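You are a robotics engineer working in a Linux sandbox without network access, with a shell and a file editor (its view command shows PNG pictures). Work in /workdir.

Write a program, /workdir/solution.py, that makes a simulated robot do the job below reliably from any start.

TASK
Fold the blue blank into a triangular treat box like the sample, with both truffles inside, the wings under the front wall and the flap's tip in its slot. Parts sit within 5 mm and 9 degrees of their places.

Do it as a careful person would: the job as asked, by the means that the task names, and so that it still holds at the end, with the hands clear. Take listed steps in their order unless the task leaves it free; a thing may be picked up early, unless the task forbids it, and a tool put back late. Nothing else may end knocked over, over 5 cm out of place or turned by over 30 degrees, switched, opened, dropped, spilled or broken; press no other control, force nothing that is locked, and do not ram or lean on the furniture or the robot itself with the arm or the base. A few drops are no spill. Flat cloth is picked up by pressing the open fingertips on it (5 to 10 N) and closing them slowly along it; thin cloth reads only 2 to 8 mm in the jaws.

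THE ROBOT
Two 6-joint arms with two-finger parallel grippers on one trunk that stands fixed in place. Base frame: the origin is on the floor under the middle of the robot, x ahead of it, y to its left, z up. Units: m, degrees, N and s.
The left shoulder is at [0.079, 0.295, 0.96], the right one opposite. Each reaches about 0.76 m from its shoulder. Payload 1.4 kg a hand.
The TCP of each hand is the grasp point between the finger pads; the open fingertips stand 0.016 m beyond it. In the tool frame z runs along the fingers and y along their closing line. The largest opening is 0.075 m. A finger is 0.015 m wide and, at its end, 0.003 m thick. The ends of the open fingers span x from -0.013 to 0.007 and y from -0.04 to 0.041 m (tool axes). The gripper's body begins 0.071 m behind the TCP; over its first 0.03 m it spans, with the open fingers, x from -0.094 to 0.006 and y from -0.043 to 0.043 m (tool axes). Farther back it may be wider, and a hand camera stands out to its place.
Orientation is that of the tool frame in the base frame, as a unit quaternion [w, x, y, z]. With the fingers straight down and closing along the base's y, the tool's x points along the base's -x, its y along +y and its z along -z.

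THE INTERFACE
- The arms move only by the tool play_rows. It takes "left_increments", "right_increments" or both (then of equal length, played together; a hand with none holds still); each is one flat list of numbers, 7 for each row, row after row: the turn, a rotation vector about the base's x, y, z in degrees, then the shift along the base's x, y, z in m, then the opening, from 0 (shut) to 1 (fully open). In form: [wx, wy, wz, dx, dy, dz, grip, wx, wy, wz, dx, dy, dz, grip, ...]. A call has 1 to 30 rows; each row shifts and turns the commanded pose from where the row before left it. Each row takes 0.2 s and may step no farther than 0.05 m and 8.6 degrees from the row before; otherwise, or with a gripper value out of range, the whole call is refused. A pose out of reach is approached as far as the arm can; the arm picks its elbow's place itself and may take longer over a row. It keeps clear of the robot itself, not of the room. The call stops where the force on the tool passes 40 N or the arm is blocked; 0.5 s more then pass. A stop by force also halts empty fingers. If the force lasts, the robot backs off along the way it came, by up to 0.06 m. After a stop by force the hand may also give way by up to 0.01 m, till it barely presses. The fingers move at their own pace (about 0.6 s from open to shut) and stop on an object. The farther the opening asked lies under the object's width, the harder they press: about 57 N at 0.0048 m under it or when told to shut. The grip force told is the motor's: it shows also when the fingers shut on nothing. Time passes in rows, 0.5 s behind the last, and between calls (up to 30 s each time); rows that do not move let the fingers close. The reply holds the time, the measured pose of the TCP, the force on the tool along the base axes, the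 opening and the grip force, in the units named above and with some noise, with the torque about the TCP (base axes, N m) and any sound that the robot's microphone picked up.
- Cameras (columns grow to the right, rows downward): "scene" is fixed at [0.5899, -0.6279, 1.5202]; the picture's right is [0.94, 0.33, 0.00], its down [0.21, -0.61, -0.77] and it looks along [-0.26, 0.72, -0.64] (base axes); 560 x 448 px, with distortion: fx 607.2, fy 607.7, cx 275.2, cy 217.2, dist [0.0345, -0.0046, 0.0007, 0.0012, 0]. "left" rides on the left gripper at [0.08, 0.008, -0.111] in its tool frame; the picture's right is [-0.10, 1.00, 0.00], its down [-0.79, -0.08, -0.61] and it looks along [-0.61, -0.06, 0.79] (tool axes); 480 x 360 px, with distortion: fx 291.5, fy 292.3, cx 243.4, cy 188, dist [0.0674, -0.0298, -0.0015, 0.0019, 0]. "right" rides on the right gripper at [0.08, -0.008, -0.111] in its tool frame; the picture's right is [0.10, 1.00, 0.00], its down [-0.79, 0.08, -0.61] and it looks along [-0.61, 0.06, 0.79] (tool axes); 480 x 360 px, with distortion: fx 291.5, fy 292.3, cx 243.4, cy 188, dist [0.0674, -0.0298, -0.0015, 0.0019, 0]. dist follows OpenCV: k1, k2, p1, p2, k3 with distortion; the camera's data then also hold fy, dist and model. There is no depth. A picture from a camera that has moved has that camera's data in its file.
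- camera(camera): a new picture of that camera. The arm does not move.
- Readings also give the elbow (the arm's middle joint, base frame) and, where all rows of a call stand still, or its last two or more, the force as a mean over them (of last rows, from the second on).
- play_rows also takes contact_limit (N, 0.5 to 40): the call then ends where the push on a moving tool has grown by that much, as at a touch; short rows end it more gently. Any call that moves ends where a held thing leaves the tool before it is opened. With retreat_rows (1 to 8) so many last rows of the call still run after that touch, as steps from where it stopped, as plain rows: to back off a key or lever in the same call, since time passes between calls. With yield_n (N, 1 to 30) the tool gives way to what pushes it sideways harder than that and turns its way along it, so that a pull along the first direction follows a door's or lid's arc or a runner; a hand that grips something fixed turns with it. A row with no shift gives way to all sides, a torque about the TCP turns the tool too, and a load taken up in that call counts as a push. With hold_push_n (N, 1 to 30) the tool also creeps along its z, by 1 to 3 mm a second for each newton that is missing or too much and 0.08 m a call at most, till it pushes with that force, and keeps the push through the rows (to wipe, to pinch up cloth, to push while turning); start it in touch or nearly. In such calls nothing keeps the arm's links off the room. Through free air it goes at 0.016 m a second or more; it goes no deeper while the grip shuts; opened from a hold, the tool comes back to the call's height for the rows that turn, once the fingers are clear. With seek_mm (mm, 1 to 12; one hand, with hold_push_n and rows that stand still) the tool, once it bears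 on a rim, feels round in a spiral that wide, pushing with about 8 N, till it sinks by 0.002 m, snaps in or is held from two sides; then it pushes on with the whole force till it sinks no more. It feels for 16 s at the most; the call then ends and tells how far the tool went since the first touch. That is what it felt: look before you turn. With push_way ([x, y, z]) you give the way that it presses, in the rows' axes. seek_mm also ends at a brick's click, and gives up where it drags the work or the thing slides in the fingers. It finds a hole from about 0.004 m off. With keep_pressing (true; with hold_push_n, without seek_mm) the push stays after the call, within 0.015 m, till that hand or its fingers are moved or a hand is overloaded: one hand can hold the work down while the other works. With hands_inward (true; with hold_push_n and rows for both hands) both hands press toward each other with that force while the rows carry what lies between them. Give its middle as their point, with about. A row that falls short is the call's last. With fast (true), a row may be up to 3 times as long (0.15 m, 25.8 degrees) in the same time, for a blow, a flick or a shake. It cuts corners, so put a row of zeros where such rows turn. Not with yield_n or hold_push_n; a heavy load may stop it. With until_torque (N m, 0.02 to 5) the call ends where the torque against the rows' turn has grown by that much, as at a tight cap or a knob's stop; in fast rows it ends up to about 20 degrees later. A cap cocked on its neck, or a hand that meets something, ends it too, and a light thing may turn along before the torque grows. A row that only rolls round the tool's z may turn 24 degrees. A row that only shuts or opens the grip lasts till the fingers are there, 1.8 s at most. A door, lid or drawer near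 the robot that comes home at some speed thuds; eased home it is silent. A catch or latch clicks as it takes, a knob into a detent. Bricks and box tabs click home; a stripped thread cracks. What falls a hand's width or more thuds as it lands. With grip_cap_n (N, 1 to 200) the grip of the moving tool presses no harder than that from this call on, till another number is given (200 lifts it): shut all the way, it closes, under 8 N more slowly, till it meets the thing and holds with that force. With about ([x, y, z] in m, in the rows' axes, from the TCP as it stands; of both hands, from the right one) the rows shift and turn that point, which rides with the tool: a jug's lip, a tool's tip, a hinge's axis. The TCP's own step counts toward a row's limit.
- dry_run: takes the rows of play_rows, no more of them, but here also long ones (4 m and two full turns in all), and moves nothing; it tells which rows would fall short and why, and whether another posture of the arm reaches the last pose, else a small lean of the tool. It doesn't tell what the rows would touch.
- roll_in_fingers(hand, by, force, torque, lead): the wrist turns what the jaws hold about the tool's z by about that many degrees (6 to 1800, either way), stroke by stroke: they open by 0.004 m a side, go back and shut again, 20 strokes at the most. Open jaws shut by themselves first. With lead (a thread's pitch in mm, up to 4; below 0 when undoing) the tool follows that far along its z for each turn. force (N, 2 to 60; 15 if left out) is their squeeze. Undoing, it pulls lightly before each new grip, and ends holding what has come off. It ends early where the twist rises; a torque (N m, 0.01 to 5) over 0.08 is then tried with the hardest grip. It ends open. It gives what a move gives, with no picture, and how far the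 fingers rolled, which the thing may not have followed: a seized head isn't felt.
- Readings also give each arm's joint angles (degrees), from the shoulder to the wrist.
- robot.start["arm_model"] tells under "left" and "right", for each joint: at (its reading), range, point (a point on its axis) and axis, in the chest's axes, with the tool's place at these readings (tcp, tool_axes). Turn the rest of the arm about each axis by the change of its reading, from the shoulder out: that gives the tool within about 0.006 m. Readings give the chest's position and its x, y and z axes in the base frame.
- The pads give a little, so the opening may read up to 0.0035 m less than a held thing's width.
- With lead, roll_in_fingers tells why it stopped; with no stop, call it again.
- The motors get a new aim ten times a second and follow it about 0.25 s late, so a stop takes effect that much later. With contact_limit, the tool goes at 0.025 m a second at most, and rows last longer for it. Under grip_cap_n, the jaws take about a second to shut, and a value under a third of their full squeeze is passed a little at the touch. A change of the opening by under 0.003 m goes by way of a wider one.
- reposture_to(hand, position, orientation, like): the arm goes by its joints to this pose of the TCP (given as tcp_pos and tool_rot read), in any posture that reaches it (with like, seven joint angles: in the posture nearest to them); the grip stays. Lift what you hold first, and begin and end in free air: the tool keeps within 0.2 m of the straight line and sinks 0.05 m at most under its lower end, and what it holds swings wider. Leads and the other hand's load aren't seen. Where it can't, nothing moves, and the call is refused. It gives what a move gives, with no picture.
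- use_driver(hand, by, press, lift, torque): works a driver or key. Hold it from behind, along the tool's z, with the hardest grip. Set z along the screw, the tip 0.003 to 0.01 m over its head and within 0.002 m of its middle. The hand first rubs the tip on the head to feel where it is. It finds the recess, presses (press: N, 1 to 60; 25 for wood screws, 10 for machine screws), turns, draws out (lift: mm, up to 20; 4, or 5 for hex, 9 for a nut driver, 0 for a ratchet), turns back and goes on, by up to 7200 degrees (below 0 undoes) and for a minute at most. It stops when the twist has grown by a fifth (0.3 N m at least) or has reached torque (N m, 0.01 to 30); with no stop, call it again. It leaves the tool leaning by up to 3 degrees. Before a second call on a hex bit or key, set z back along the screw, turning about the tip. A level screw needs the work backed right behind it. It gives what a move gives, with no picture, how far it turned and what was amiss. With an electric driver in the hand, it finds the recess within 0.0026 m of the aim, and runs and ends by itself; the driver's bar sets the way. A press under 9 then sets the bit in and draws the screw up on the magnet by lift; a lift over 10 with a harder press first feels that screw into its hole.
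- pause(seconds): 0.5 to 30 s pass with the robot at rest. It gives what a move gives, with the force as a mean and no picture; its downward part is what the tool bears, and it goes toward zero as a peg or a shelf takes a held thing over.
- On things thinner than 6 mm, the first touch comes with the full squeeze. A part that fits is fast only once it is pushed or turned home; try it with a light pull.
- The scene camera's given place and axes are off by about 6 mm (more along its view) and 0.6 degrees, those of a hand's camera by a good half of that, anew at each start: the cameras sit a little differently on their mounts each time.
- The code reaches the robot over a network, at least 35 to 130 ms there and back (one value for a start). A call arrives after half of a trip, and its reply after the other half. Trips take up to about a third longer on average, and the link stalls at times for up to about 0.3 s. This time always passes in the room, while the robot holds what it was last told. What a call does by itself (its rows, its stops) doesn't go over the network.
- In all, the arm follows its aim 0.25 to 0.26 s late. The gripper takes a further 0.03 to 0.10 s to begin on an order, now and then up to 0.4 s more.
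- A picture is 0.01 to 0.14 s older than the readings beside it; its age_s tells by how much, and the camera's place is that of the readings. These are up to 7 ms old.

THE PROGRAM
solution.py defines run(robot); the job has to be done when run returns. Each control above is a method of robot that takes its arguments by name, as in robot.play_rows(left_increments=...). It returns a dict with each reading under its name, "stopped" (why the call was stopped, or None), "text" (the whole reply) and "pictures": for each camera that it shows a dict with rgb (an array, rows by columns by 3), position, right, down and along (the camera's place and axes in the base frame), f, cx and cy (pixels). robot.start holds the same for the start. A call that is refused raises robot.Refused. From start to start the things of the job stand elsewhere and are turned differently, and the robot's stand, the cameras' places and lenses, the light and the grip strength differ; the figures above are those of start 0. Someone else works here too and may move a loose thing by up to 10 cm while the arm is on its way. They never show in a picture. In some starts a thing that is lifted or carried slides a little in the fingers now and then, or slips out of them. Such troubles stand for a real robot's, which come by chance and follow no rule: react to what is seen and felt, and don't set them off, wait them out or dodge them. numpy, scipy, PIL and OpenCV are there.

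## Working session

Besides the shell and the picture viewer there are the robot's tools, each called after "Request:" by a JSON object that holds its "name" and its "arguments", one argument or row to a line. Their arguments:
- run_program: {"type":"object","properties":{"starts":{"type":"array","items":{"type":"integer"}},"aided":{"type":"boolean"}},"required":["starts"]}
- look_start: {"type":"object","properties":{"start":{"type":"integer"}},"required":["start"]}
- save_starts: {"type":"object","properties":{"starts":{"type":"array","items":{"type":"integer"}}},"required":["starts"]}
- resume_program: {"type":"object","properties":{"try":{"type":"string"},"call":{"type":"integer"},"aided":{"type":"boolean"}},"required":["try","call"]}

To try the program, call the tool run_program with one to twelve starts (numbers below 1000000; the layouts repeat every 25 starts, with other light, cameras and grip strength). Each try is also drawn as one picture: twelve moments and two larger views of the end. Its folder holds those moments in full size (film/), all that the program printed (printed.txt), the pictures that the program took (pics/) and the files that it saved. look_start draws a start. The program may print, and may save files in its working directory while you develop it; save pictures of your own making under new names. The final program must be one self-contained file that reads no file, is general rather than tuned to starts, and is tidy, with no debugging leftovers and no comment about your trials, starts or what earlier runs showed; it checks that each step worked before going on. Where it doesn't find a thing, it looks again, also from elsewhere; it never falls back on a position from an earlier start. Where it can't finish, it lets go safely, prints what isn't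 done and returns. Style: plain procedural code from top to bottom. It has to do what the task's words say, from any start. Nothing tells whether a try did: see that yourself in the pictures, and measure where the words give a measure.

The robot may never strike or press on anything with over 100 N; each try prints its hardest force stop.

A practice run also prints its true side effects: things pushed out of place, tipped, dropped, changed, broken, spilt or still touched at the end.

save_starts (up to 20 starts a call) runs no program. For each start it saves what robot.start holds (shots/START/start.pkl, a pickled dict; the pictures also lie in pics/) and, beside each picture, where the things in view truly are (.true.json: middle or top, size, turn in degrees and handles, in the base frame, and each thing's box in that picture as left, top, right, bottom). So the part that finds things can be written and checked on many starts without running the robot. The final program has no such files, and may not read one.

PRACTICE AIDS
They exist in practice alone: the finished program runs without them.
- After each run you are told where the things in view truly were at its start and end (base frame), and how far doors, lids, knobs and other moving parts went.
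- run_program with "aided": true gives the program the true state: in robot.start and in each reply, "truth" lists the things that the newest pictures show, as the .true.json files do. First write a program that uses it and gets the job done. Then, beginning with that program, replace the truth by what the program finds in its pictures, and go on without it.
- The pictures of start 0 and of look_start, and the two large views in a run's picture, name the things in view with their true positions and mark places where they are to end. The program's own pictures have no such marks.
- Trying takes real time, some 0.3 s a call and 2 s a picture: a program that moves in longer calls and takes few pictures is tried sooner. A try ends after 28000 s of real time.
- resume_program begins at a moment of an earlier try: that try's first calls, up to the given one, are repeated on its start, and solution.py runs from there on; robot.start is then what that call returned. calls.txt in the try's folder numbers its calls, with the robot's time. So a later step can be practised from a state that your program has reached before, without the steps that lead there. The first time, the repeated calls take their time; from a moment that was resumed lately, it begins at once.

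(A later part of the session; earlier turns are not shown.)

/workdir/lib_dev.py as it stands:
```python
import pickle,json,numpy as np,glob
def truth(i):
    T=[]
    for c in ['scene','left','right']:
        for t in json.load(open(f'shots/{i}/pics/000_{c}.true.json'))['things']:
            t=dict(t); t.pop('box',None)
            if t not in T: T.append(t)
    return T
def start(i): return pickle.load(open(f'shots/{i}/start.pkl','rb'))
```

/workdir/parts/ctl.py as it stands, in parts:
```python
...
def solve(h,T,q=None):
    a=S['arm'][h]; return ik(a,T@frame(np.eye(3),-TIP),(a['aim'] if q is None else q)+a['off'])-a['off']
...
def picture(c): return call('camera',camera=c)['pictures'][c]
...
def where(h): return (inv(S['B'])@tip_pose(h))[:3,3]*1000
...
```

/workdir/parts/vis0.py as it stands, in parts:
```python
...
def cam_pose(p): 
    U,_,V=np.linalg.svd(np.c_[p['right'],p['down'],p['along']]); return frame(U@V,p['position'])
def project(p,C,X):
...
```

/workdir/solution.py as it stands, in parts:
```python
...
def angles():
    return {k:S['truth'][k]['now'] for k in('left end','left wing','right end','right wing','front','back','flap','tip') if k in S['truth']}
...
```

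View /workdir/a.png

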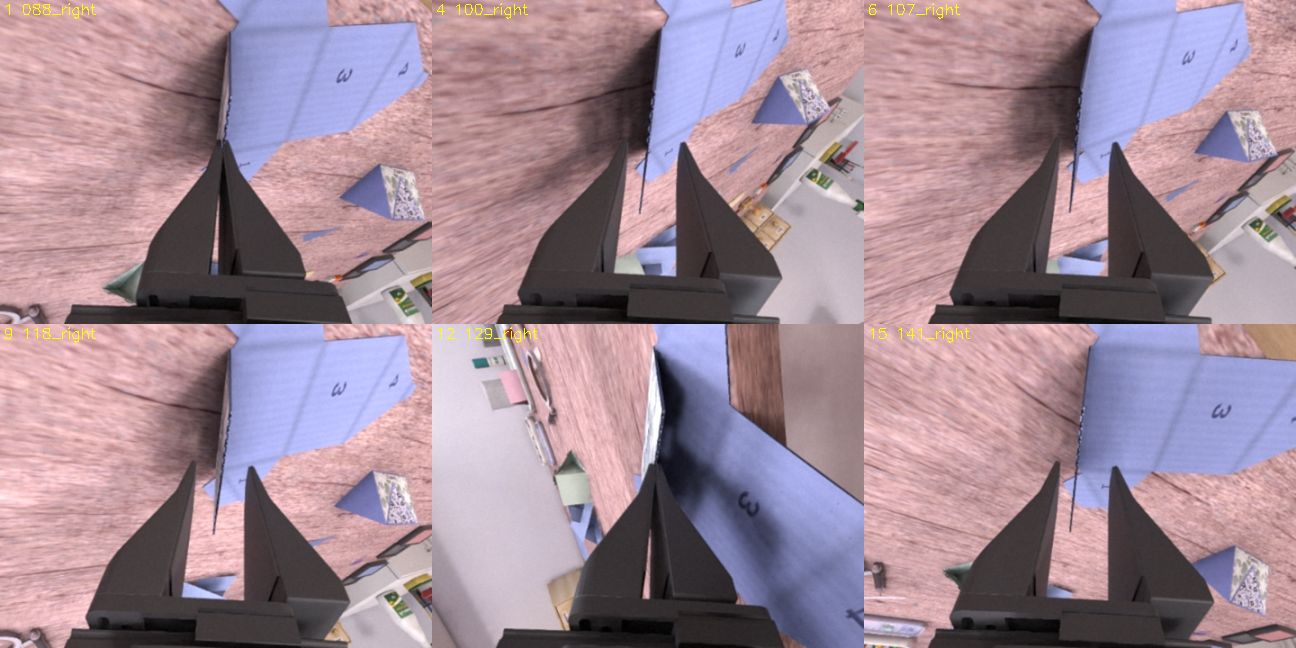

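```bash
cd /workdir && mkdir -p p2 && cat > p2/a_geom.py <<'E'
import cv2
import numpy as np
from scipy.spatial.transform import Rotation

# ---------------------------------------------------------------- geometry
# Lengths are in mm and angles in degrees, except joint angles (radians).


def rot(vector):
    return cv2.Rodrigues(np.asarray(vector, float))[0]


def rotvec(R):
    return Rotation.from_matrix(R).as_rotvec()


def frame(R=np.eye(3), p=(0, 0, 0)):
    T = np.eye(4)
    T[:3, :3], T[:3, 3] = R, p
    return T


def shift(x=0, y=0, z=0):
    return frame(p=(x, y, z))


def turn_x(angle):
    return frame(rot([np.radians(angle), 0, 0]))


def turn_y(angle):
    return frame(rot([0, np.radians(angle), 0]))


def turn_z(angle):
    return frame(rot([0, 0, np.radians(angle)]))


def inv(T):
    return frame(T[:3, :3].T, -T[:3, :3].T @ T[:3, 3])


def apply(T, points):
    return np.asarray(points, float) @ T[:3, :3].T + T[:3, 3]


def nearest_rotation(M):
    U, _, V = np.linalg.svd(M)
    return U @ V


def gap(A, B):
    """Shift and rotation vector that lead from pose A to pose B."""
    return np.r_[B[:3, 3] - A[:3, 3], rotvec(B[:3, :3] @ A[:3, :3].T)]


def between(A, B, step, turn):
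    """Poses from A (left out) to B, at most step and turn apart."""
    d = gap(A, B)
    n = int(np.ceil(max(1, np.linalg.norm(d[:3]) / step, np.degrees(np.linalg.norm(d[3:])) / turn)))
    return [frame(rot(d[3:] * t) @ A[:3, :3], A[:3, 3] + d[:3] * t) for t in np.arange(1, n + 1) / n]


def sin(angle):
    return np.sin(np.radians(angle))


def cos(angle):
    return np.cos(np.radians(angle))


def wrap(angle):
    return (angle + 180) % 360 - 180


# ---------------------------------------------------------------- the blank
# Its frame: origin in the middle of the base, x along the ridge, y toward the back wall.

TABLE = 750.0
CARD = 1.5
# name: parent, a point on the crease, the way the flat panel points from it, flat outline
PANELS = {
    'base': (None, (0, 0), 0, [(-50, -35), (50, -35), (50, 35), (-50, 35)]),
    'front': ('base', (0, -35), -90, [(-50, -35), (-50, -103), (50, -103), (50, -35)]),
    'back': ('base', (0, 35), 90, [(50, 35), (50, 107.2), (-50, 107.2), (-50, 35)]),
    'flap': ('back', (0, 107.2), 90, [(50, 107.2), (9.05, 151.35), (-9.05, 151.35), (-50, 107.2)]),
    'tip': ('flap', (0, 151.35), 90, [(9.05, 151.35), (5.9, 160.5), (-5.9, 160.5), (-9.05, 151.35)]),
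    'right end': ('base', (50, 0), 0, [(50, -33.4), (108.4, 0), (50, 33.4)]),
    'left end': ('base', (-50, 0), 180, [(-50, 33.4), (-108.4, 0), (-50, -33.4)]),
    'right wing': ('right end', (79.3, -16.65), -60, [(55.5, -30.4), (68.8, -47.6), (103, -27.9), (103.15, -2.9)]),
    'left wing': ('left end', (-79.3, -16.65), -120, [(-103.15, -2.9), (-103, -27.9), (-68.8, -47.6), (-55.5, -30.4)]),
}
NAMES = list(PANELS)
FOLDS = NAMES[1:]
PATTERNED = ('front', 'flap')
CREASE = {n: shift(*point, CARD / 2) @ turn_z(way) for n, (_, point, way, _) in PANELS.items()}
OUTLINE = {n: np.c_[v[3], np.full(len(v[3]), CARD / 2)] for n, v in PANELS.items()}


def panel_frames(place, angles):
    """For each panel the transform from the flat blank to the room."""
    frames = {'base': shift(place[0], place[1], TABLE) @ turn_z(place[2])}
    for n, angle in zip(FOLDS, angles):
        frames[n] = frames[PANELS[n][0]] @ CREASE[n] @ turn_y(-angle) @ inv(CREASE[n])
    return frames


def rest_angle(deepest):
    """Where a crease springs back to from its deepest fold."""
    return max(0.0, 0.63 * (deepest - 18))


def rim_samples():
    """Points along the panels' edges, with each one's panel and its edge's direction."""
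    owner, points, along = [], [], []
    for k, n in enumerate(NAMES):
        for a, b in zip(OUTLINE[n], np.roll(OUTLINE[n], -1, 0)):
            length = np.linalg.norm(b - a)
            for s in np.linspace(2.5, length - 2.5, int(length / (1.5 if n == 'tip' else 3.5))):
                owner.append(k)
                along.append((b - a) / length)
                points.append(a + s * along[-1])
    return np.array(owner), np.array(points), np.array(along)


RIM_OWNER, RIM, RIM_ALONG = rim_samples()


# ---------------------------------------------------------------- arm model

JOINTS = [0, 1, 3, 4, 5, 6]
TIP = shift(4, 0, 15)
DOWN = frame(np.diag([-1.0, 1, -1]))


def make_arm(start, hand):
    model, chest = start['arm_model'][hand], np.array(start['chest position'])
    axes = np.array(model['axis'])[JOINTS]
    side = 1 if hand == 'left' else -1
    camera_axes = [[-0.0975 * side, -0.7871, -0.609], [0.9952, -0.077 * side, -0.0597 * side], [0, -0.612, 0.7908]]
    arm = dict(zero=np.radians(model['at'])[JOINTS], range=np.radians(model['range'])[JOINTS],
               axis=axes / np.linalg.norm(axes, axis=1)[:, None], point=(np.array(model['point'])[JOINTS] + chest) * 1000,
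               tool=frame(nearest_rotation(np.array(model['tool_axes']).T), (np.array(model['tcp']) + chest) * 1000) @ TIP,
               mount_read=inv(TIP) @ frame(nearest_rotation(camera_axes), (80, 8 * side, -111)))
    arm['mount'] = arm['mount_read']
    return arm


def forward(arm, q, jacobian=False):
    """Pose of the point between the fingertips."""
    T, axes, points = np.eye(4), [], []
    for axis, point, angle in zip(arm['axis'], arm['point'], q - arm['zero']):
        axes.append(T[:3, :3] @ axis)
        points.append(apply(T, point))
        R = rot(axis * angle)
        T = T @ frame(R, point - R @ point)
    T = T @ arm['tool']
    if jacobian:
        return T, np.vstack([np.cross(axes, T[:3, 3] - points).T, np.transpose(axes)])
    return T


def inverse(arm, pose, q):
    weight = np.array([1e-3] * 3 + [1] * 3)
    for _ in range(30):
        T, J = forward(arm, q, True)
        error, J = gap(T, pose) * weight, J * weight[:, None]
        if np.abs(error).max() < 1e-6:
            break
        step = np.linalg.solve(J.T @ J + 1e-6 * np.eye(6), J.T @ error)
        q = q + step * min(1, 0.4 / np.abs(step).max())
    return q


E
cat > p2/b_vis.py <<'E'
# ---------------------------------------------------------------- pictures


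def camera_pose(picture):
    axes = np.c_[picture['right'], picture['down'], picture['along']]
    return frame(nearest_rotation(axes), np.array(picture['position']) * 1000)


def project(picture, camera, points):
    local = apply(inv(camera), points)
    x, y = np.moveaxis(local[..., :2] / np.maximum(local[..., 2:], 1), -1, 0)
    k1, k2, p1, p2, _ = picture['dist']
    r2 = np.minimum(x * x + y * y, 2.0)
    radial = 1 + k1 * r2 + k2 * r2 * r2
    return np.stack([picture['f'] * (x * radial + 2 * p1 * x * y + p2 * (r2 + 2 * x * x)) + picture['cx'],
                     picture['fy'] * (y * radial + p1 * (r2 + 2 * y * y) + 2 * p2 * x * y) + picture['cy']], -1)


def rays(picture, camera, pixels):
    K = np.array([[picture['f'], 0, picture['cx']], [0, picture['fy'], picture['cy']], [0, 0, 1]])
    flat = cv2.undistortPoints(np.asarray(pixels, float).reshape(-1, 1, 2), K, np.array(picture['dist']))[:, 0]
    return np.c_[flat, np.ones(len(flat))] @ camera[:3, :3].T


def sample(image, pixels):
    """Image values at the pixels; NaN outside."""
    grid = pixels.astype(np.float32).reshape(len(pixels), -1, 2)
    values = cv2.remap(image, grid[..., 0], grid[..., 1], cv2.INTER_LINEAR,
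                       borderMode=cv2.BORDER_CONSTANT, borderValue=np.nan)
    return values.reshape(pixels.shape[:-1])


def blueness(picture):
    """How much bluer than red each pixel is; NaN on the dark robot."""
    rgb = picture['rgb'].astype(np.float32)
    blue = (rgb[..., 2] - rgb[..., 0]) / (rgb.sum(2) + 30)
    smooth = cv2.GaussianBlur(rgb, (0, 0), 0.8)
    dark = ((smooth.max(2) < 95) & (np.ptp(smooth, axis=2) < 22)).astype(np.uint8)
    dark = cv2.dilate(cv2.morphologyEx(dark, cv2.MORPH_OPEN, np.ones((3, 3), np.uint8)), np.ones((5, 5), np.uint8))
    blue[dark > 0] = np.nan
    return blue


def first_hit(frames, origin, directions):
    """For each ray the first panel it meets (-1: none) and how blue that face is."""
    depth, panel, level = np.full(len(directions), np.inf), np.full(len(directions), -1), np.zeros(len(directions))
    for k, n in enumerate(NAMES):
        o, d = apply(inv(frames[n]), origin), directions @ frames[n][:3, :3]
        t = (CARD / 2 - o[2]) / (d[:, 2] + 1e-12)
        corner = OUTLINE[n][:, :2]
        side = np.roll(corner, -1, 0) - corner
        offset = (o[:2] + t[:, None] * d[:, :2])[:, None] - corner
        hit = (side[:, 0] * offset[..., 1] >= side[:, 1] * offset[..., 0]).all(1) & (t > 0) & (t < depth)
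        depth[hit], panel[hit], level[hit] = t[hit], k, 0.5 if o[2] < 0 and n in PATTERNED else 1
    return panel, level


def rim_points(frames, chosen=slice(None), ahead=0):
    T = np.array([frames[n] for n in NAMES])[RIM_OWNER[chosen]]
    return np.einsum('nij,nj->ni', T[:, :3, :3], RIM[chosen] + ahead * RIM_ALONG[chosen]) + T[:, :3, 3]


def expected_edges(picture, camera, frames):
    """Rim points that should show as a step in blueness: index, pixel, normal toward the less blue side, step."""
    points = rim_points(frames)
    pixels = project(picture, camera, points)
    along = project(picture, camera, rim_points(frames, ahead=0.5)) - pixels
    normal = np.c_[along[:, 1], -along[:, 0]] / (np.linalg.norm(along, axis=1)[:, None] + 1e-9)
    probes = np.concatenate([pixels + k * normal for k in (-3.5, -1, 1, 3.5)])
    panel, level = (v.reshape(4, -1) for v in first_hit(frames, camera[:3, 3], rays(picture, camera, probes)))
    step = level[1] - level[2]
    good = ((panel[1] == RIM_OWNER) | (panel[2] == RIM_OWNER)) & (level[0] == level[1]) & (level[2] == level[3])
    good &= (step != 0) & (apply(inv(camera), points)[:, 2] > 30)
    good &= ((pixels > 4) & (pixels < np.array(picture['rgb'].shape[1::-1]) - 5)).all(1)
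    index = np.nonzero(good)[0]
    return index, pixels[index], normal[index] * np.sign(step[index, None]), np.abs(step[index])


def find_steps(blue, pixels, normal, step, reach):
    """How far along its normal each expected step lies; NaN where there is none."""
    offsets = np.arange(-reach - 3, reach + 3.01, 0.5)
    line = pixels[:, None] + offsets[:, None] * normal[:, None]
    profile = sum(sample(blue, line + k * normal[:, None, ::-1] * [-1, 1]) for k in (-1, 0, 1)) / 3
    windows = np.lib.stride_tricks.sliding_window_view(profile, 13, axis=1)
    drop = np.nan_to_num(windows[..., :6].mean(2) - windows[..., 7:].mean(2), nan=-1)
    best = (drop * (1 - 0.3 * (offsets[6:-6] / reach) ** 2)).argmax(1)
    window, drop = windows[np.arange(len(best)), best], drop[np.arange(len(best)), best]
    high, low = window[:, :2].mean(1), window[:, -2:].mean(1)
    fine = (((window - low[:, None]) / (high - low + 1e-9)[:, None]).sum(1) - 6.5) / 2
    found = (drop > 0.06 * step) & (best > 0) & (best < len(offsets) - 13) & (np.abs(fine) < 2)
    return np.where(found, offsets[best + 6] + fine, np.nan)


def edge_score(blurred, pixels, normal, reach):
    """How well a blurred picture supports the expected steps, summed over the last axis."""
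    drop = sample(blurred, pixels - reach * normal) - sample(blurred, pixels + reach * normal)
    return np.nan_to_num(np.clip(drop / 0.12, -1, 1)).sum(-1)


def fingertip_pixel(picture, guess):
    """The end of the dark finger that points up the picture near guess, or None."""
    zoom, left, top = 6, int(guess[0]) - 32, int(guess[1]) - 28
    grey = picture['rgb'][top:top + 64, left:left + 64].astype(np.float32).mean(2)
    dark, bright = np.percentile(grey[-10:], 8), np.median(grey[:30])
    if bright - dark < 50:
        return None
    mask = cv2.resize(grey, None, fx=zoom, fy=zoom, interpolation=cv2.INTER_CUBIC) < (dark + bright) / 2
    labels = cv2.connectedComponents(cv2.morphologyEx(mask.astype(np.uint8), cv2.MORPH_OPEN, np.ones((11, 11), np.uint8)))[1]
    mask = labels == np.bincount(labels[-1], minlength=2)[1:].argmax() + 1
    width = mask.sum(1)
    end = np.argmax(width >= 3 * zoom)
    if not (zoom <= end <= 54 * zoom and 4 * zoom < width[end + 2 * zoom] < 10 * zoom):
        return None
    column = np.nonzero(mask[end + zoom:end + 2 * zoom])[1].mean()
    return np.array([left + (column + 0.5) / zoom - 0.5, top + end / zoom - 0.5])


def flat_candidates(picture, camera):
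    """Places (x, y, yaw) where a flat blank fits the picture, the best first, each with its score."""
    cell, corner, half = 3, np.array([130, -330]), 60
    x, y = np.meshgrid(corner[0] + cell * np.arange(250), corner[1] + cell * np.arange(290))
    plan = sample(blueness(picture), project(picture, camera, np.stack([x, y, np.full(x.shape, TABLE)], -1)))
    plan = np.nan_to_num(np.clip((plan - 0.015) * 30, -1, 1))
    found = []
    for yaw in range(-180, 180, 4):
        shape = np.zeros((2 * half + 1, 2 * half + 1), np.uint8)
        for outline in OUTLINE.values():
            cv2.fillPoly(shape, [np.round(apply(turn_z(yaw), outline)[:, :2] / cell + half).astype(np.int32)], 1)
        border = cv2.dilate(shape, np.ones((9, 9), np.uint8)) - shape
        scores = cv2.matchTemplate(plan, (shape / shape.sum() - border / border.sum()).astype(np.float32) / 2, cv2.TM_CCORR)
        row, column = np.unravel_index(scores.argmax(), scores.shape)
        found.append((float(scores.max()), (*(corner + cell * (np.array([column, row]) + half)), yaw)))
    return sorted(found, reverse=True)


E
python - <<'E'
import re
exec(open('/workdir/p2/a_geom.py').read()+open('/workdir/p2/b_vis.py').read())
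from lib_dev import *
import time
print(len(RIM))
for n in NAMES:
    c=OUTLINE[n][:,:2]; print(n, np.sum(c[:,0]*np.roll(c[:,1],-1)-c[:,1]*np.roll(c[:,0],-1))/2,end='; ')
print()
for i in range(40):
    s=start(i); t=[x for x in truth(i) if x['name']=='blue box blank'][0]
    p=s['pictures']['scene']; t0=time.time(); c=flat_candidates(p,camera_pose(p))
    other=[x for x in c if abs(wrap(x[1][2]-c[0][1][2]))>30][0]
    print(i,round(c[0][0],2),np.round(np.array(c[0][1])-[t['centre'][0]*1000,t['centre'][1]*1000,t['yaw']]),round(other[0],2),t['centre'][:2],t['yaw'],round(time.time()-t0,2))
E
```

```text
576
base 7000.0; front 6800.0; back 7220.0; flap 2607.0575; tip 136.79250000000002; right end 1950.56; left end 1950.56; right wing 1018.6875000000005; left wing 1018.6875000000005; 
0 0.92 [  3. -14.   2.] 0.61 [0.469, 0.188] 14.0 0.15
1 0.95 [23. -4.  0.] 0.63 [0.524, 0.085] 20.0 0.12
2 0.95 [-4. -2.  0.] 0.62 [0.497, 0.161] -24.0 0.12
3 0.93 [ 3.  7. -1.] 0.63 [0.49, 0.089] 5.0 0.12
4 0.94 [7. 4. 0.] 0.63 [0.534, 0.086] 8.0 0.12
5 0.93 [8. 3. 2.] 0.61 [0.482, 0.144] 26.0 0.13
6 0.9 [-10. -13.   0.] 0.59 [0.539, 0.097] -16.0 0.12
7 0.93 [3. 3. 1.] 0.63 [0.49, 0.087] 3.0 0.12
8 0.93 [ 2. -9.  0.] 0.62 [0.545, 0.135] 24.0 0.13
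9 0.93 [10. -1.  0.] 0.61 [0.522, 0.007] 32.0 0.12
10 0.91 [ 5. 11.  2.] 0.62 [0.473, 0.157] 18.0 0.12
11 0.91 [4. 7. 2.] 0.62 [0.51, 0.149] 18.0 0.12
12 0.93 [-4. -4. -2.] 0.63 [0.557, 0.214] 14.0 0.12
13 0.91 [ 8.  3. -2.] 0.6 [0.461, 0.222] 30.0 0.12
14 0.92 [  5. -11.   0.] 0.59 [0.488, 0.209] 36.0 0.12
15 0.92 [-10. -10.  -1.] 0.6 [0.554, 0.16] 37.0 0.12
16 0.72 [ 10. -15.  -1.] 0.5 [0.501, 0.081] 1.0 0.12
17 0.92 [-6. -5. -2.] 0.62 [0.421, 0.11] 6.0 0.12
18 0.93 [ 6. -6. -1.] 0.63 [0.523, 0.042] 5.0 0.12
19 0.94 [-6.  3.  1.] 0.62 [0.496, 0.051] -17.0 0.12
20 0.92 [-2. 10. -2.] 0.62 [0.555, 0.146] 6.0 0.12
21 0.95 [ 7. -5.  0.] 0.63 [0.474, 0.194] 12.0 0.12
22 0.93 [-2.  9.  1.] 0.61 [0.48, 0.201] -25.0 0.12
23 0.94 [ 1.  0. -1.] 0.61 [0.483, 0.168] 17.0 0.12
24 0.94 [-9. -8.  0.] 0.63 [0.493, 0.107] 4.0 0.12
25 0.92 [ 0. -5.  2.] 0.62 [0.469, 0.188] 14.0 0.12
26 0.94 [ 2. 11.  0.] 0.63 [0.524, 0.085] 20.0 0.12
27 0.94 [-4. -5.  0.] 0.6 [0.497, 0.161] -24.0 0.12
28 0.94 [ 0.  4. -1.] 0.63 [0.49, 0.089] 5.0 0.12
29 0.96 [-14.  -2.   0.] 0.63 [0.534, 0.086] 8.0 0.12
30 0.91 [-16.   6.  -2.] 0.6 [0.482, 0.144] 26.0 0.12
31 0.93 [14.  5.  0.] 0.61 [0.539, 0.097] -16.0 0.12
32 0.95 [  9. -12.   1.] 0.63 [0.49, 0.087] 3.0 0.12
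33 0.95 [  5. -12.   0.] 0.62 [0.545, 0.135] 24.0 0.12
34 0.93 [4. 8. 0.] 0.62 [0.522, 0.007] 32.0 0.12
35 0.92 [-1.  8. -2.] 0.61 [0.473, 0.157] 18.0 0.12
36 0.92 [ 1. 13.  2.] 0.62 [0.51, 0.149] 18.0 0.12
37 0.92 [-7. 17. -2.] 0.63 [0.557, 0.214] 14.0 0.12
38 0.92 [-13.   9.   2.] 0.61 [0.461, 0.222] 30.0 0.12
39 0.94 [-19.  -2.   0.] 0.61 [0.488, 0.209] 36.0 0.12
```

```bash
cd /workdir && cat top.py; python - <<'E'
exec(open('/workdir/p2/a_geom.py').read()+open('/workdir/p2/b_vis.py').read())
from lib_dev import *
ims=[]
for i in range(25):
    s=start(i); t=[x for x in truth(i) if x['name']=='blue box blank'][0]
    p=s['pictures']['scene']; C=camera_pose(p)
    cx,cy=t['centre'][0]*1000,t['centre'][1]*1000
    x,y=np.meshgrid(np.arange(-200,300,2.5)+cx,np.arange(450,-400,-2.5)+cy)
    uv=project(p,C,np.stack([x,y,0*x+750],-1)).astype(np.float32)
    im=cv2.remap(p['rgb'][...,::-1].copy(),uv[...,0],uv[...,1],cv2.INTER_LINEAR)
    for r in (200,300): cv2.circle(im,(80,180),int(r/2.5),(0,255,255),1)
    cv2.putText(im,'%d %d %d'%(i,cx,cy),(2,12),0,0.45,(0,255,0),1); ims.append(im)
ims+=[ims[0]*0]*2
cv2.imwrite('a.png',np.vstack([np.hstack(ims[i:i+9]) for i in range(0,27,9)]))
E
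```

```text
exec(open('parts/kin.py').read());exec(open('parts/vis0.py').read())
from lib_dev import *
import sys
o=[]
for i in map(int,sys.argv[1:]):
    p=start(i)['pictures']['scene']; S=500
    y,x=np.meshgrid(np.arange(0.6,-0.35,-1/S),np.arange(0.8,0.2,-1/S))
    im=np.nan_to_num(sample(p['rgb'].astype(np.float32),project(p,cam_pose(p),np.stack([x,y,0*x+0.75],-1)))).astype(np.uint8)[...,::-1].copy()
    for X in np.arange(0.25,0.8,0.05): cv2.line(im,(0,int((0.8-X)*S)),(15,int((0.8-X)*S)),(0,255,255)); cv2.putText(im,'%.2f'%X,(16,int((0.8-X)*S)+4),0,0.35,(0,255,255))
    cv2.line(im,(300,0),(300,300),(0,255,255)); cv2.putText(im,str(i),(440,15),0,0.5,(0,255,255)); o.append(im)
cv2.imwrite('a.png',np.vstack([np.hstack(o[i:i+3]) for i in range(0,len(o),3)]))
```

View /workdir/a.png

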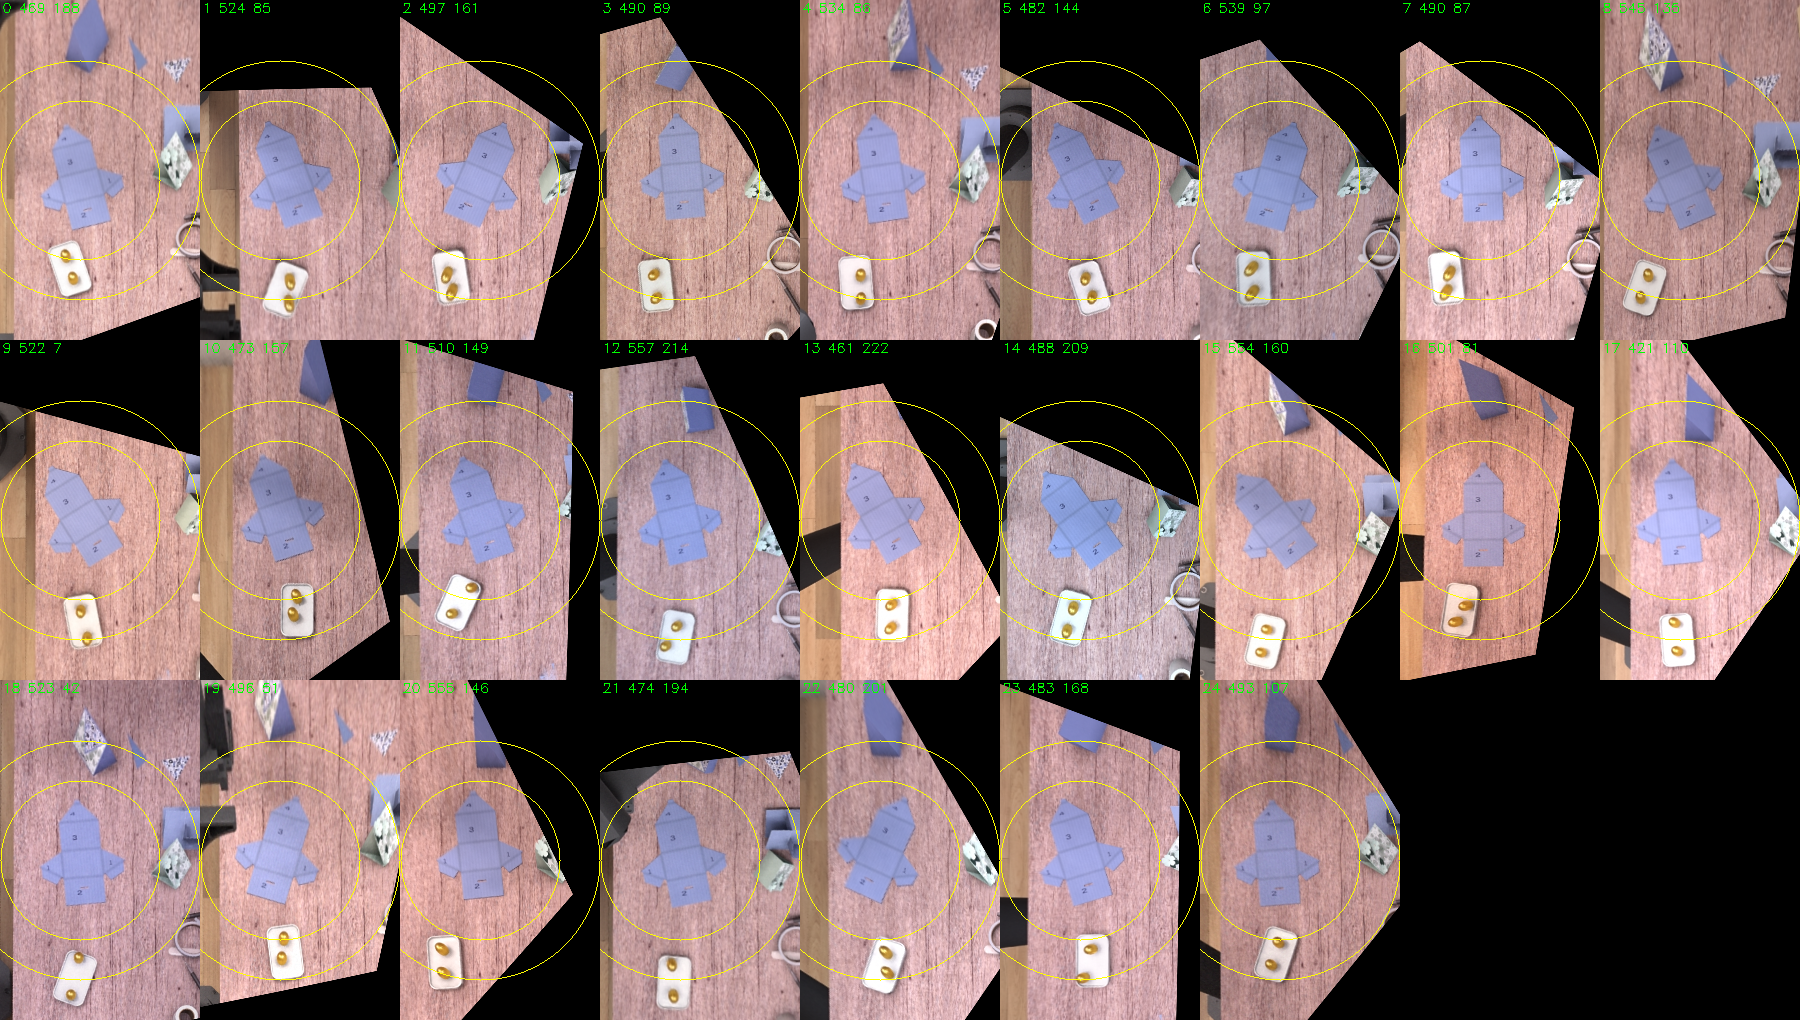

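```bash
cd /workdir
cat > p2/c_ctl.py <<'E'
# ---------------------------------------------------------------- moving the arms

HANDS = ('left', 'right')
FULL_OPENING = 75.0
FRICTION = np.radians([0.38, 1.3, 0.68, 0.95, 0.8, 0.72])  # how far a moving joint trails its command
SAG = np.radians([0, -0.3, 0, -0.1, 0, 0])
STIFFNESS = np.array([80, 80, 80, 10, 10, 10]) * 1000.0  # N mm per radian
# corners of the gripper's body and camera, from the fingertips
BULK = [(x, y, z) for y in (-43, 43) for x, z in ((-98, -86), (2, -86), (-98, -130))] + [(96, -30, -120), (96, 30, -120)]

# The estimate: both arms' joint errors, the blank's place and its crease angles.
ERRORS = {'left': slice(0, 6), 'right': slice(6, 12)}
PLACE = slice(12, 15)
ANGLES = slice(15, 23)
SLOT_OF = {n: 15 + k for k, n in enumerate(FOLDS)}

state = {}


class Trouble(Exception):
    """A step did not work."""


def read_arm(reply, hand):
    arm = state[hand]
    w, x, y, z = reply[hand + '_tool_rot']
    pose = frame(Rotation.from_quat([x, y, z, w]).as_matrix(), np.array(reply[hand + '_tcp_pos']) * 1000) @ TIP
    arm['q'] = inverse(arm, pose, np.radians(reply[hand + '_joint angles'])[JOINTS])
    arm['width'], arm['squeeze'] = reply[hand + '_width'] * 1000, reply[hand + '_gripper_force']


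def set_up(robot):
    state.update(robot=robot, estimate=np.zeros(23), sounds='', doubt={},
                 covariance=np.diag(np.array([1, 1.5, 1.5, 3, 3, 3] * 2 + [15, 15, 3] + [0.3] * 8) ** 2))
    for hand in HANDS:
        arm = state[hand] = make_arm(robot.start, hand)
        read_arm(robot.start, hand)
        arm.update(command=arm['q'], aim=arm['q'], way=np.zeros(6), opening=FULL_OPENING, seen=False)


def errors(hand):
    return np.radians(state['estimate'][ERRORS[hand]])


def tip_pose(hand, key='q'):
    return forward(state[hand], state[hand][key] + errors(hand))


def joints_for(hand, pose, near):
    return inverse(state[hand], pose, near + errors(hand)) - errors(hand)


def heading(hand, point):
    """Direction and distance from the arm's shoulder to a point."""
    x, y = (point[:2] - state[hand]['point'][0][:2])
    return np.degrees(np.arctan2(y, x)), np.hypot(x, y)


def leeway(hand, poses):
    """The least room, in degrees to a joint limit or mm of the gripper's body to the table, along the poses."""
    arm, room = state[hand], np.inf
    way, _ = heading(hand, poses[0][:3, 3])
    q = np.radians([way, 40, 70, 70, 90, 0])
    for pose in between(forward(arm, q), poses[0], 200, 30)[:-1]:
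        q = joints_for(hand, pose, q)
    for pose in poses:
        q = joints_for(hand, pose, q)
        if np.abs(gap(forward(arm, q + errors(hand)), pose)).max() > 0.05:
            return -90
        limits = np.degrees(np.r_[q - arm['range'][:, 0], arm['range'][:, 1] - q])
        room = min(room, limits.min(), np.degrees(q[2]) - 15, apply(pose, BULK)[:, 2].min() - TABLE - 5)
    return room


def easiest(hand, poses_for, options):
    """The first option whose poses leave the arm good room, else the roomiest; None if there is none."""
    best, most = None, 4
    for option in options:
        room = leeway(hand, poses_for(option))
        if room >= 10:
            return option
        if room > most:
            best, most = option, room
    return best


def play(rows_of, still=2, **options):
    """Send each hand its rows (joint command, opening), then some rows that stand still."""
    numbers = {hand: [] for hand in rows_of}
    for k in range(max(map(len, rows_of.values())) + still):
        steps = {}
        for hand, rows in rows_of.items():
            arm = state[hand]
            before = forward(arm, arm['command']) @ inv(TIP)
            arm['command'], arm['opening'] = rows[min(k, len(rows) - 1)]
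            d = gap(before, forward(arm, arm['command']) @ inv(TIP))
            steps[hand] = np.r_[np.degrees(d[3:]), d[:3] / 1000]
        parts = 1 + int(max(max(np.linalg.norm(s[:3]) / 8.4, np.linalg.norm(s[3:]) / 0.048) for s in steps.values()))
        for hand, s in steps.items():
            numbers[hand] += [[*(s / parts), np.clip(state[hand]['opening'] / FULL_OPENING, 0, 1)]] * parts
    count = len(numbers[hand])
    for chunk in np.array_split(np.arange(count), -(-count // 30)):
        reply = state['robot'].play_rows(**{hand + '_increments': np.array(rows)[chunk].ravel().tolist()
                                            for hand, rows in numbers.items()}, **options)
        for hand in HANDS:
            read_arm(reply, hand)
        state['sounds'] += reply['text'] if 'click' in reply['text'] else ''
        if reply['stopped']:
            for hand in rows_of:
                state[hand].update(command=state[hand]['q'], aim=state[hand]['q'])
            raise Trouble('the arm was stopped: ' + reply['stopped'])


def plan(hand, poses, opening=None, press=0, step=20, turn=5):
    """Rows through the poses, leading the joints by their friction and by the downward press (N)."""
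    arm, rows = state[hand], []
    openings = np.broadcast_to(arm['opening'] if opening is None else opening, len(poses))
    q, previous = arm['aim'], arm['q']
    for start, pose, width in zip([tip_pose(hand, 'aim')] + poses, poses, openings):
        for point in between(start, pose, step, turn):
            q = joints_for(hand, point, q)
            if (q < arm['range'][:, 0] + 0.03).any() or (q > arm['range'][:, 1] - 0.03).any() or q[2] < 0.2:
                raise Trouble('a pose is out of the %s arm\'s reach' % hand)
            arm['way'], previous = np.clip(arm['way'] + (q - previous) / np.radians(0.12), -1, 1), q
            rows.append((q + SAG + FRICTION * arm['way'] - forward(arm, q, True)[1][2] * press / STIFFNESS, width))
    arm['aim'] = q
    return rows


def move(hand, *poses, still=2, **how):
    play({hand: plan(hand, list(poses), **how)}, still)


def settle(hand, tolerance=0.8):
    """Work the joints up to their aim, in free air."""
    arm = state[hand]
    for _ in range(4):
        T, J = forward(arm, arm['q'], True)
        if np.linalg.norm(gap(T, forward(arm, arm['aim']))[:3]) < tolerance:
            return
        missing, lag = arm['aim'] - arm['q'], arm['command'] - arm['q'] - SAG
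        arm['way'] = np.sign(missing) * (np.abs(missing) * np.linalg.norm(J[:3], axis=0) > tolerance / 3)
        lead = arm['aim'] + arm['way'] * np.maximum(0.9 * FRICTION, arm['way'] * lag)
        play({hand: [(np.where(arm['way'], lead, arm['q'] + lag / 2) + SAG, arm['opening'])]})


def grip(hand, opening, still=3, **options):
    play({hand: [(state[hand]['command'], opening)]}, still, **options)


def raised(pose, height):
    """The pose drawn back along the fingers until they are that high over the table."""
    return pose @ shift(z=-max(0, TABLE + height - pose[2, 3]) / max(-pose[2, 2], 0.5))


def travel(hand, pose, opening=None, height=90):
    """Go to a pose by way of free air, entering and leaving along the fingers."""
    move(hand, raised(tip_pose(hand, 'aim'), height), raised(pose, height), pose, step=35, turn=7,
         opening=[state[hand]['opening']] + [state[hand]['opening'] if opening is None else opening] * 2)


def upright(hand, point, tilt):
    """A pose at the point, the fingers tilted away from the shoulder."""
    return shift(*point) @ turn_z(heading(hand, np.array(point))[0]) @ turn_y(-tilt) @ DOWN


# ---------------------------------------------------------------- keeping track of the blank


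def blank():
    return panel_frames(state['estimate'][PLACE], state['estimate'][ANGLES])


def angle_of(name):
    return state['estimate'][SLOT_OF[name]]


def crease(name):
    """Frame on a crease: x along the parent's plane toward the panel, y along the crease, z off the inner face."""
    return blank()[PANELS[name][0]] @ CREASE[name]


def expect(name, angle, spread):
    """Note the angle that a crease should have now, and how unsure that is."""
    k = SLOT_OF[name]
    state['estimate'][k] = angle
    state['covariance'][k, :] = state['covariance'][:, k] = 0
    state['covariance'][k, k] = 0.3 ** 2
    state['doubt'][name] = spread


def may_have_moved(distance, turn):
    state['doubt']['place'] = np.maximum(state['doubt'].get('place', 0), (distance, turn))


def calibrate_camera(hand, picture):
    """Find the camera's place on the hand from the fully open fingertips."""
    arm = state[hand]
    ends = np.array([[2, -39.3, 0], [2, 39.3, 0]])
    pixels = [fingertip_pixel(picture, guess) for guess in project(picture, arm['mount_read'], ends)]
    if pixels[0] is None or pixels[1] is None:
        return False
    d = rays(picture, arm['mount_read'], pixels)
    depth = np.linalg.lstsq(np.c_[-d[0], d[1]], ends[1] - ends[0], rcond=None)[0]
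    arm['mount'] = frame(arm['mount_read'][:3, :3], ends.mean(0) - depth @ d / 2)
    return True


def search(picture, blue, view, estimate, doubt):
    """Scan the doubtful place and angles for the best match with the picture."""
    known = np.isfinite(blue).astype(np.float32)
    blurred = cv2.GaussianBlur(np.nan_to_num(blue), (0, 0), 2) / (cv2.GaussianBlur(known, (0, 0), 2) + 1e-6)
    blurred[known == 0] = np.nan
    estimate = estimate.copy()
    distance, turn = doubt['place']
    cell = max(2.5, distance / 12)
    grid = np.stack(np.meshgrid(*[np.arange(-distance, distance + 0.1, cell)] * 2), -1).reshape(-1, 2)
    trials = []
    for yaw in np.linspace(-turn, turn, 1 + 2 * int(np.ceil(turn / 2.5))):
        camera, frames = view(estimate + np.eye(23)[14] * yaw)
        index, _, normal, _ = expected_edges(picture, camera, frames)
        if len(index):
            pixels = project(picture, camera, rim_points(frames, index) + np.c_[grid, np.zeros(len(grid))][:, None])
            scores = edge_score(blurred, pixels, normal, 2 + cell)
            trials.append((scores.max(), *grid[scores.argmax()], yaw))
    if trials:
        estimate[PLACE] += max(trials)[1:]
    for name in FOLDS:
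        if doubt.get(name, 0) > 3:
            trials = []
            for change in np.linspace(-2, 2, 1 + 2 * int(doubt[name] * 0.7)) * doubt[name]:
                _, pixels, normal, _ = expected_edges(picture, *view(estimate + np.eye(23)[SLOT_OF[name]] * change))
                score = edge_score(blurred, pixels, normal, 3) - len(pixels) * 0.3 if len(pixels) else 0
                trials.append((score - (change / doubt[name]) ** 2, change))
            estimate[SLOT_OF[name]] += max(trials)[1]
    return estimate


def look(hand):
    """Fit the blank to a new picture of the hand's camera and update the estimate; False if it does not fit."""
    arm, picture = state[hand], state['robot'].camera(camera=hand)['pictures'][hand]
    if not arm['seen'] and arm['width'] > FULL_OPENING - 2 and not calibrate_camera(hand, picture):
        return False
    q = inverse(arm, camera_pose(picture) @ inv(arm['mount_read']), arm['q'])
    blue, prior = blueness(picture), state['estimate']
    doubt = {'place': (2.5, 1), **state['doubt']}
    drift = np.zeros(23)
    drift[ERRORS[hand]] = 0.15, 0.15, 0.15, 0.6, 0.4, 0.3
    drift[PLACE] = np.array(doubt['place'])[[0, 0, 1]] / 2 if 'place' in state['doubt'] else 0.2
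    drift[ANGLES] = [doubt.get(n, 0.3) for n in FOLDS]
    information = np.linalg.inv(state['covariance'] + np.diag(drift ** 2))

    def view(x):
        return forward(arm, q + np.radians(x[ERRORS[hand]])) @ arm['mount'], panel_frames(x[PLACE], x[ANGLES])

    def across(x):
        camera, frames = view(x)
        return (project(picture, camera, rim_points(frames, index[found])) * normal[found]).sum(1)

    x = search(picture, blue, view, prior, doubt if arm['seen'] else {**doubt, 'place': np.maximum(doubt['place'], (45, 10))})
    for reach in (9, 6, 4, 3, 3) if arm['seen'] else (20, 14, 9, 6, 4, 3, 3):
        index, pixels, normal, step = expected_edges(picture, *view(x))
        if len(index) < 25:
            return False
        offset = find_steps(blue, pixels, normal, step, reach)
        found = np.isfinite(offset)
        if found.sum() < 25:
            return False
        here = across(x)
        J = np.stack([across(x + d) - here for d in np.eye(23) * 0.01], 1) / 0.01
        change = np.zeros(23)
        for _ in range(5):
            miss = offset[found] - J @ change
            weight = step[found] ** 2 / (1 + (miss * 4 / reach) ** 2) / (reach / 1.5) ** 2
            change = np.linalg.solve(information + (J.T * weight) @ J, (J.T * weight) @ offset[found] + information @ (prior - x))
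        x = x + change
    plain = (step == 1) & np.isfinite(sample(blue, pixels + 4 * normal) + sample(blue, pixels - 4 * normal))
    matched = plain[found] & (np.abs(miss) < 1.5)
    state['fit'] = dict(x=x, view=view(x), picture=picture, pixels=pixels, found=found, miss=miss, matched=matched.sum(), plain=plain.sum())
    if matched.sum() < max(25, 0.7 * plain.sum()):
        return False
    state.update(estimate=x, covariance=np.linalg.inv(information + (J.T * weight) @ J), doubt={})
    arm['seen'] = True
    return True


E
cat > p2/z_dev.py <<'E'
# ---------------------------------------------------------------- DEV
import pickle
np.set_printoptions(precision=1, suppress=True, linewidth=200)
DEV = dict(calls=0, truth={}, n=0)
class Spy:
    def __init__(s, robot): s.robot = robot; s.start = robot.start; s.Refused = getattr(robot, 'Refused', Exception); s.note(robot.start)
    def note(s, r):
        k = 0
        for t in r.get('truth') or []:
            n = t['name'].replace('blue box blank ', '')
            if 'truffle' in n and 'dish' not in n: n += str(k); k += 1
            DEV['truth'][n] = t
        if 'left_tcp_pos' in r: DEV['last'] = {k: v for k, v in r.items() if k not in ('pictures', 'truth')}
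    def __getattr__(s, name):
        def f(**k):
            r = getattr(s.robot, name)(**k); DEV['calls'] += 1; s.note(r)
            t = r.get('text', '')
            for w in ('out of reach', 'click', 'thud', 'slid', 'slip'):
                if w in t: print('   !!', DEV['calls'], [l for l in t.split('\n') if w in l][0][:160])
            return r
        return f
def tr():
    T = DEV['truth']
    if 'blue box blank' not in T: return ''
    b = T['blue box blank']
    return 'TRUE %s %.0f t%.0f ' % (np.round(np.array(b['centre'][:2]) * 1000), b['yaw'], b['tilt']) + ' '.join('%s=%.0f' % (short(n), T[n]['now']) for n in FOLDS if n in T and abs(T[n]['now']) > 1.5)
def short(n): return n.replace('left ', 'L').replace('right ', 'R')
def where(h, name=None): return (inv(crease(name) if name else blank()['base']) @ tip_pose(h))[:3, 3]
def st(tag, h='left', cam=None, name=None):
    if cam: state['robot'].camera(camera=cam)
    print(' ', tag, DEV['calls'], 'w %.1f f %.1f' % (state[h]['width'], state[h]['squeeze']), 'F', np.array(DEV['last'][h + '_ft_force']), 'tip', where(h, name), tr() if cam else '')
_look = look
def look(hand):
    old = where(hand); state.pop('fit', None); ok = _look(hand); f = state.pop('fit', None)
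    print('look', hand, DEV['calls'], ok, '%d/%d' % (f['matched'], f['plain']) if f else '', 'jump', where(hand) - old, 'EST', state['estimate'][PLACE], ' '.join('%s=%.0f' % (short(n), angle_of(n)) for n in FOLDS if abs(angle_of(n)) > 1.5), '|', tr())
    if f:
        im = cv2.resize(f['picture']['rgb'][..., ::-1], None, fx=2, fy=2, interpolation=cv2.INTER_CUBIC); cam, fr = f['view']
        for n in NAMES: cv2.polylines(im, [np.round((project(f['picture'], cam, apply(fr[n], OUTLINE[n])) + .5) * 2 * 8 - 4).astype(np.int32)], True, (0, 255, 255), 1, cv2.LINE_AA, 3)
        good = np.zeros(len(f['pixels']), bool); good[f['found']] = np.abs(f['miss']) < 1.5
        for p, g in zip(f['pixels'], good): cv2.circle(im, tuple(np.round((p + .5) * 2).astype(int).tolist()), 2, (0, 200, 0) if g else (0, 0, 255), -1)
        cv2.imwrite('fit_%03d.jpg' % DEV['calls'], im)
    return ok
def checkpoint(name):
    print('CHECKPOINT', name, DEV['calls']); pickle.dump(({k: v for k, v in state.items() if k != 'robot'}, DEV), open('ck_%s.pkl' % name, 'wb'))
def begin(robot, resume=None):
    if resume:
        import glob
        a, b = pickle.load(open(glob.glob('/workdir/runs/%s_*/ck_%s.pkl' % resume)[0], 'rb')); state.update(a); DEV.update(b); state['robot'] = Spy(robot)
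    else: set_up(Spy(robot))
E
cat > mk2.sh <<'E'
#!/bin/bash
cd /workdir; cat p2/a_geom.py p2/b_vis.py p2/c_ctl.py p2/d_fold.py p2/e_job.py p2/z_dev.py $1 > solution.py; python3 -m py_compile solution.py
E
chmod +x mk2.sh; touch p2/d_fold.py p2/e_job.py; cat runs/026_start17/calls.txt | head -5; ls runs/007_start17; python - <<'E'
import pickle
s=pickle.load(open('/workdir/shots/17/start.pkl','rb')); print(s.keys()); print(s['arm_model']['left']); print(s['text'][:600])
from lib_dev import *
for i in range(25): s=start(i); print(s['left_tcp_pos'],s['right_tcp_pos'],s['chest position'])
E
```

```text
1 2.9 s play_rows
2 2.9 s camera
3 4.4 s play_rows
4 5.6 s play_rows
5 6.9 s play_rows
calls.txt
ck_cal.pkl
film
film.png
pics
printed.txt
solution.py
dict_keys(['stopped', 'text', 'time', 'left_tcp_pos', 'left_tool_rot', 'left_ft_force', 'left_torque', 'left_width', 'left_gripper_force', 'left_joint angles', 'left_elbow', 'right_tcp_pos', 'right_tool_rot', 'right_ft_force', 'right_torque', 'right_width', 'right_gripper_force', 'right_joint angles', 'right_elbow', 'chest position', 'chest axes', 'pictures', 'arm_model'])
{'at': [32.18, 17.26, 0.0, 89.03, 73.27, 90.28, 31.28], 'range': [[-148.0, 173.0], [-88.0, 118.0], [0.0, 0.0], [2.0, 175.0], [-88.0, 88.0], [2.0, 178.0], [-118.0, 118.0]], 'point': [[0.06, 0.3, -0.0409], [0.0769, 0.2893, 0.0], [0.0769, 0.2893, 0.0], [0.1432, 0.2476, 0.2521], [0.3565, 0.1134, 0.241], [0.3904, 0.0921, 0.1673], [0.3573, 0.1131, 0.1317]], 'axis': [[0.0, 0.0, -1.0], [0.5326, 0.8464, 0.0], [0.0, 0.0, 0.0], [0.5326, 0.8464, 0.0], [0.5326, 0.8464, 0.0], [0.8464, -0.5326, 0.0078], [-0.0092, 0.0, 1.0]], 'slides': [False, False, False, False, False, False, False], 'tcp': [0.3145, 0.1138, 0.0003], 'tool_axes': [[-0.9998, 0.0156, -0.0092], [0.0156, 0.9999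, 0.0001], [0.0092, 0.0, -1.0]]}
time: 0.0
left_tcp_pos: [0.3145, 0.1137, 0.9602]
left_tool_rot: [0.005, 0.008, 1.0, 0.0]
left_ft_force: [-1.0, 0.5, -0.3]
left_torque: [-0.01, 0.02, 0.02]
left_width: 0.075
left_gripper_force: 0.1
left_joint angles: [32.2, 17.3, 0.0, 89.0, 73.3, 90.3, 31.3]
left_elbow: [0.1431, 0.248, 1.212]
right_tcp_pos: [0.2491, -0.4785, 0.9585]
right_tool_rot: [-0.005, 0.007, 1.0, -0.003]
right_ft_force: [0.1, -0.1, 0.6]
right_torque: [0.01, 0.06, -0.03]
right_width: 0.075
right_gripper_force: 0.0
right_joint angles: [-37.2, 5.2, 0.0, 104.2, 70.9, 90.6, -36.4]
right_elbow: [0.0948, -0.3271, 1.2231]
chest p
[0.3333, 0.2112, 0.9935] [0.2879, -0.4235, 0.9787] [0.0, 0.0001, 0.96]
[0.3091, 0.1305, 0.9596] [0.2498, -0.4815, 0.9907] [0.0, -0.0, 0.9601]
[0.2476, 0.4783, 0.9909] [0.2744, -0.4427, 0.9573] [0.0, 0.0001, 0.9599]
[0.2745, 0.4416, 0.9563] [0.302, -0.5452, 0.9608] [-0.0001, 0.0002, 0.9599]
[0.2785, 0.4415, 0.9959] [0.3012, -0.5468, 0.9621] [-0.0001, -0.0001, 0.9599]
[0.29, 0.1674, 0.9941] [0.2644, -0.4559, 0.9931] [-0.0001, 0.0001, 0.96]
[0.3535, 0.1804, 0.9605] [0.341, -0.1962, 0.9603] [-0.0001, 0.0001, 0.96]
[0.3044, 0.134, 0.9589] [0.3024, -0.1395, 1.0187] [-0.0001, -0.0, 0.96]
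[0.2969, 0.1543, 1.0172] [0.2643, -0.4632, 0.9571] [-0.0001, -0.0002, 0.9599]
[0.2902, 0.4132, 0.9795] [0.2241, -0.5047, 0.9578] [-0.0001, 0.0001, 0.9601]
[0.3679, 0.2102, 0.9601] [0.2743, -0.4445, 0.9569] [0.0001, 0.0, 0.9601]
[0.246, 0.4804, 0.9583] [0.2759, -0.4398, 0.978] [0.0001, 0.0001, 0.96]
[0.2933, 0.5566, 0.9595] [0.2801, -0.4319, 0.9571] [0.0001, -0.0, 0.9601]
[0.302, 0.2563, 1.0048] [0.2901, -0.4138, 0.9796] [-0.0001, -0.0001, 0.96]
[0.3197, 0.2356, 0.9907] [0.2882, -0.4186, 0.955] [0.0, 0.0004, 0.9598]
[0.3508, 0.1833, 0.9602] [0.2657, -0.4552, 0.9575] [0.0, 0.0001, 0.9599]
[0.2745, 0.449, 1.0159] [0.3445, -0.1915, 0.9593] [-0.0002, 0.0, 0.96]
[0.3145, 0.1137, 0.9602] [0.2491, -0.4785, 0.9585] [0.0001, 0.0, 0.9599]
[0.2883, 0.4201, 0.9576] [0.2767, -0.5696, 0.9617] [-0.0, -0.0001, 0.96]
[0.3103, 0.1175, 0.9587] [0.3529, -0.1757, 0.9598] [-0.0, -0.0, 0.96]
[0.3525, 0.1755, 0.9599] [0.3025, -0.1351, 0.9596] [0.0, -0.0001, 0.9601]
[0.2439, 0.4855, 0.9946] [0.2816, -0.4386, 1.0169] [0.0002, -0.0001, 0.9599]
[0.2929, 0.1651, 0.9889] [0.2798, -0.433, 0.9558] [0.0001, 0.0001, 0.9601]
[0.2463, 0.4776, 0.9784] [0.2761, -0.4474, 0.9568] [-0.0001, 0.0, 0.96]
[0.2638, 0.4574, 0.9591] [0.2587, -0.4647, 0.9592] [0.0, -0.0, 0.96]
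```

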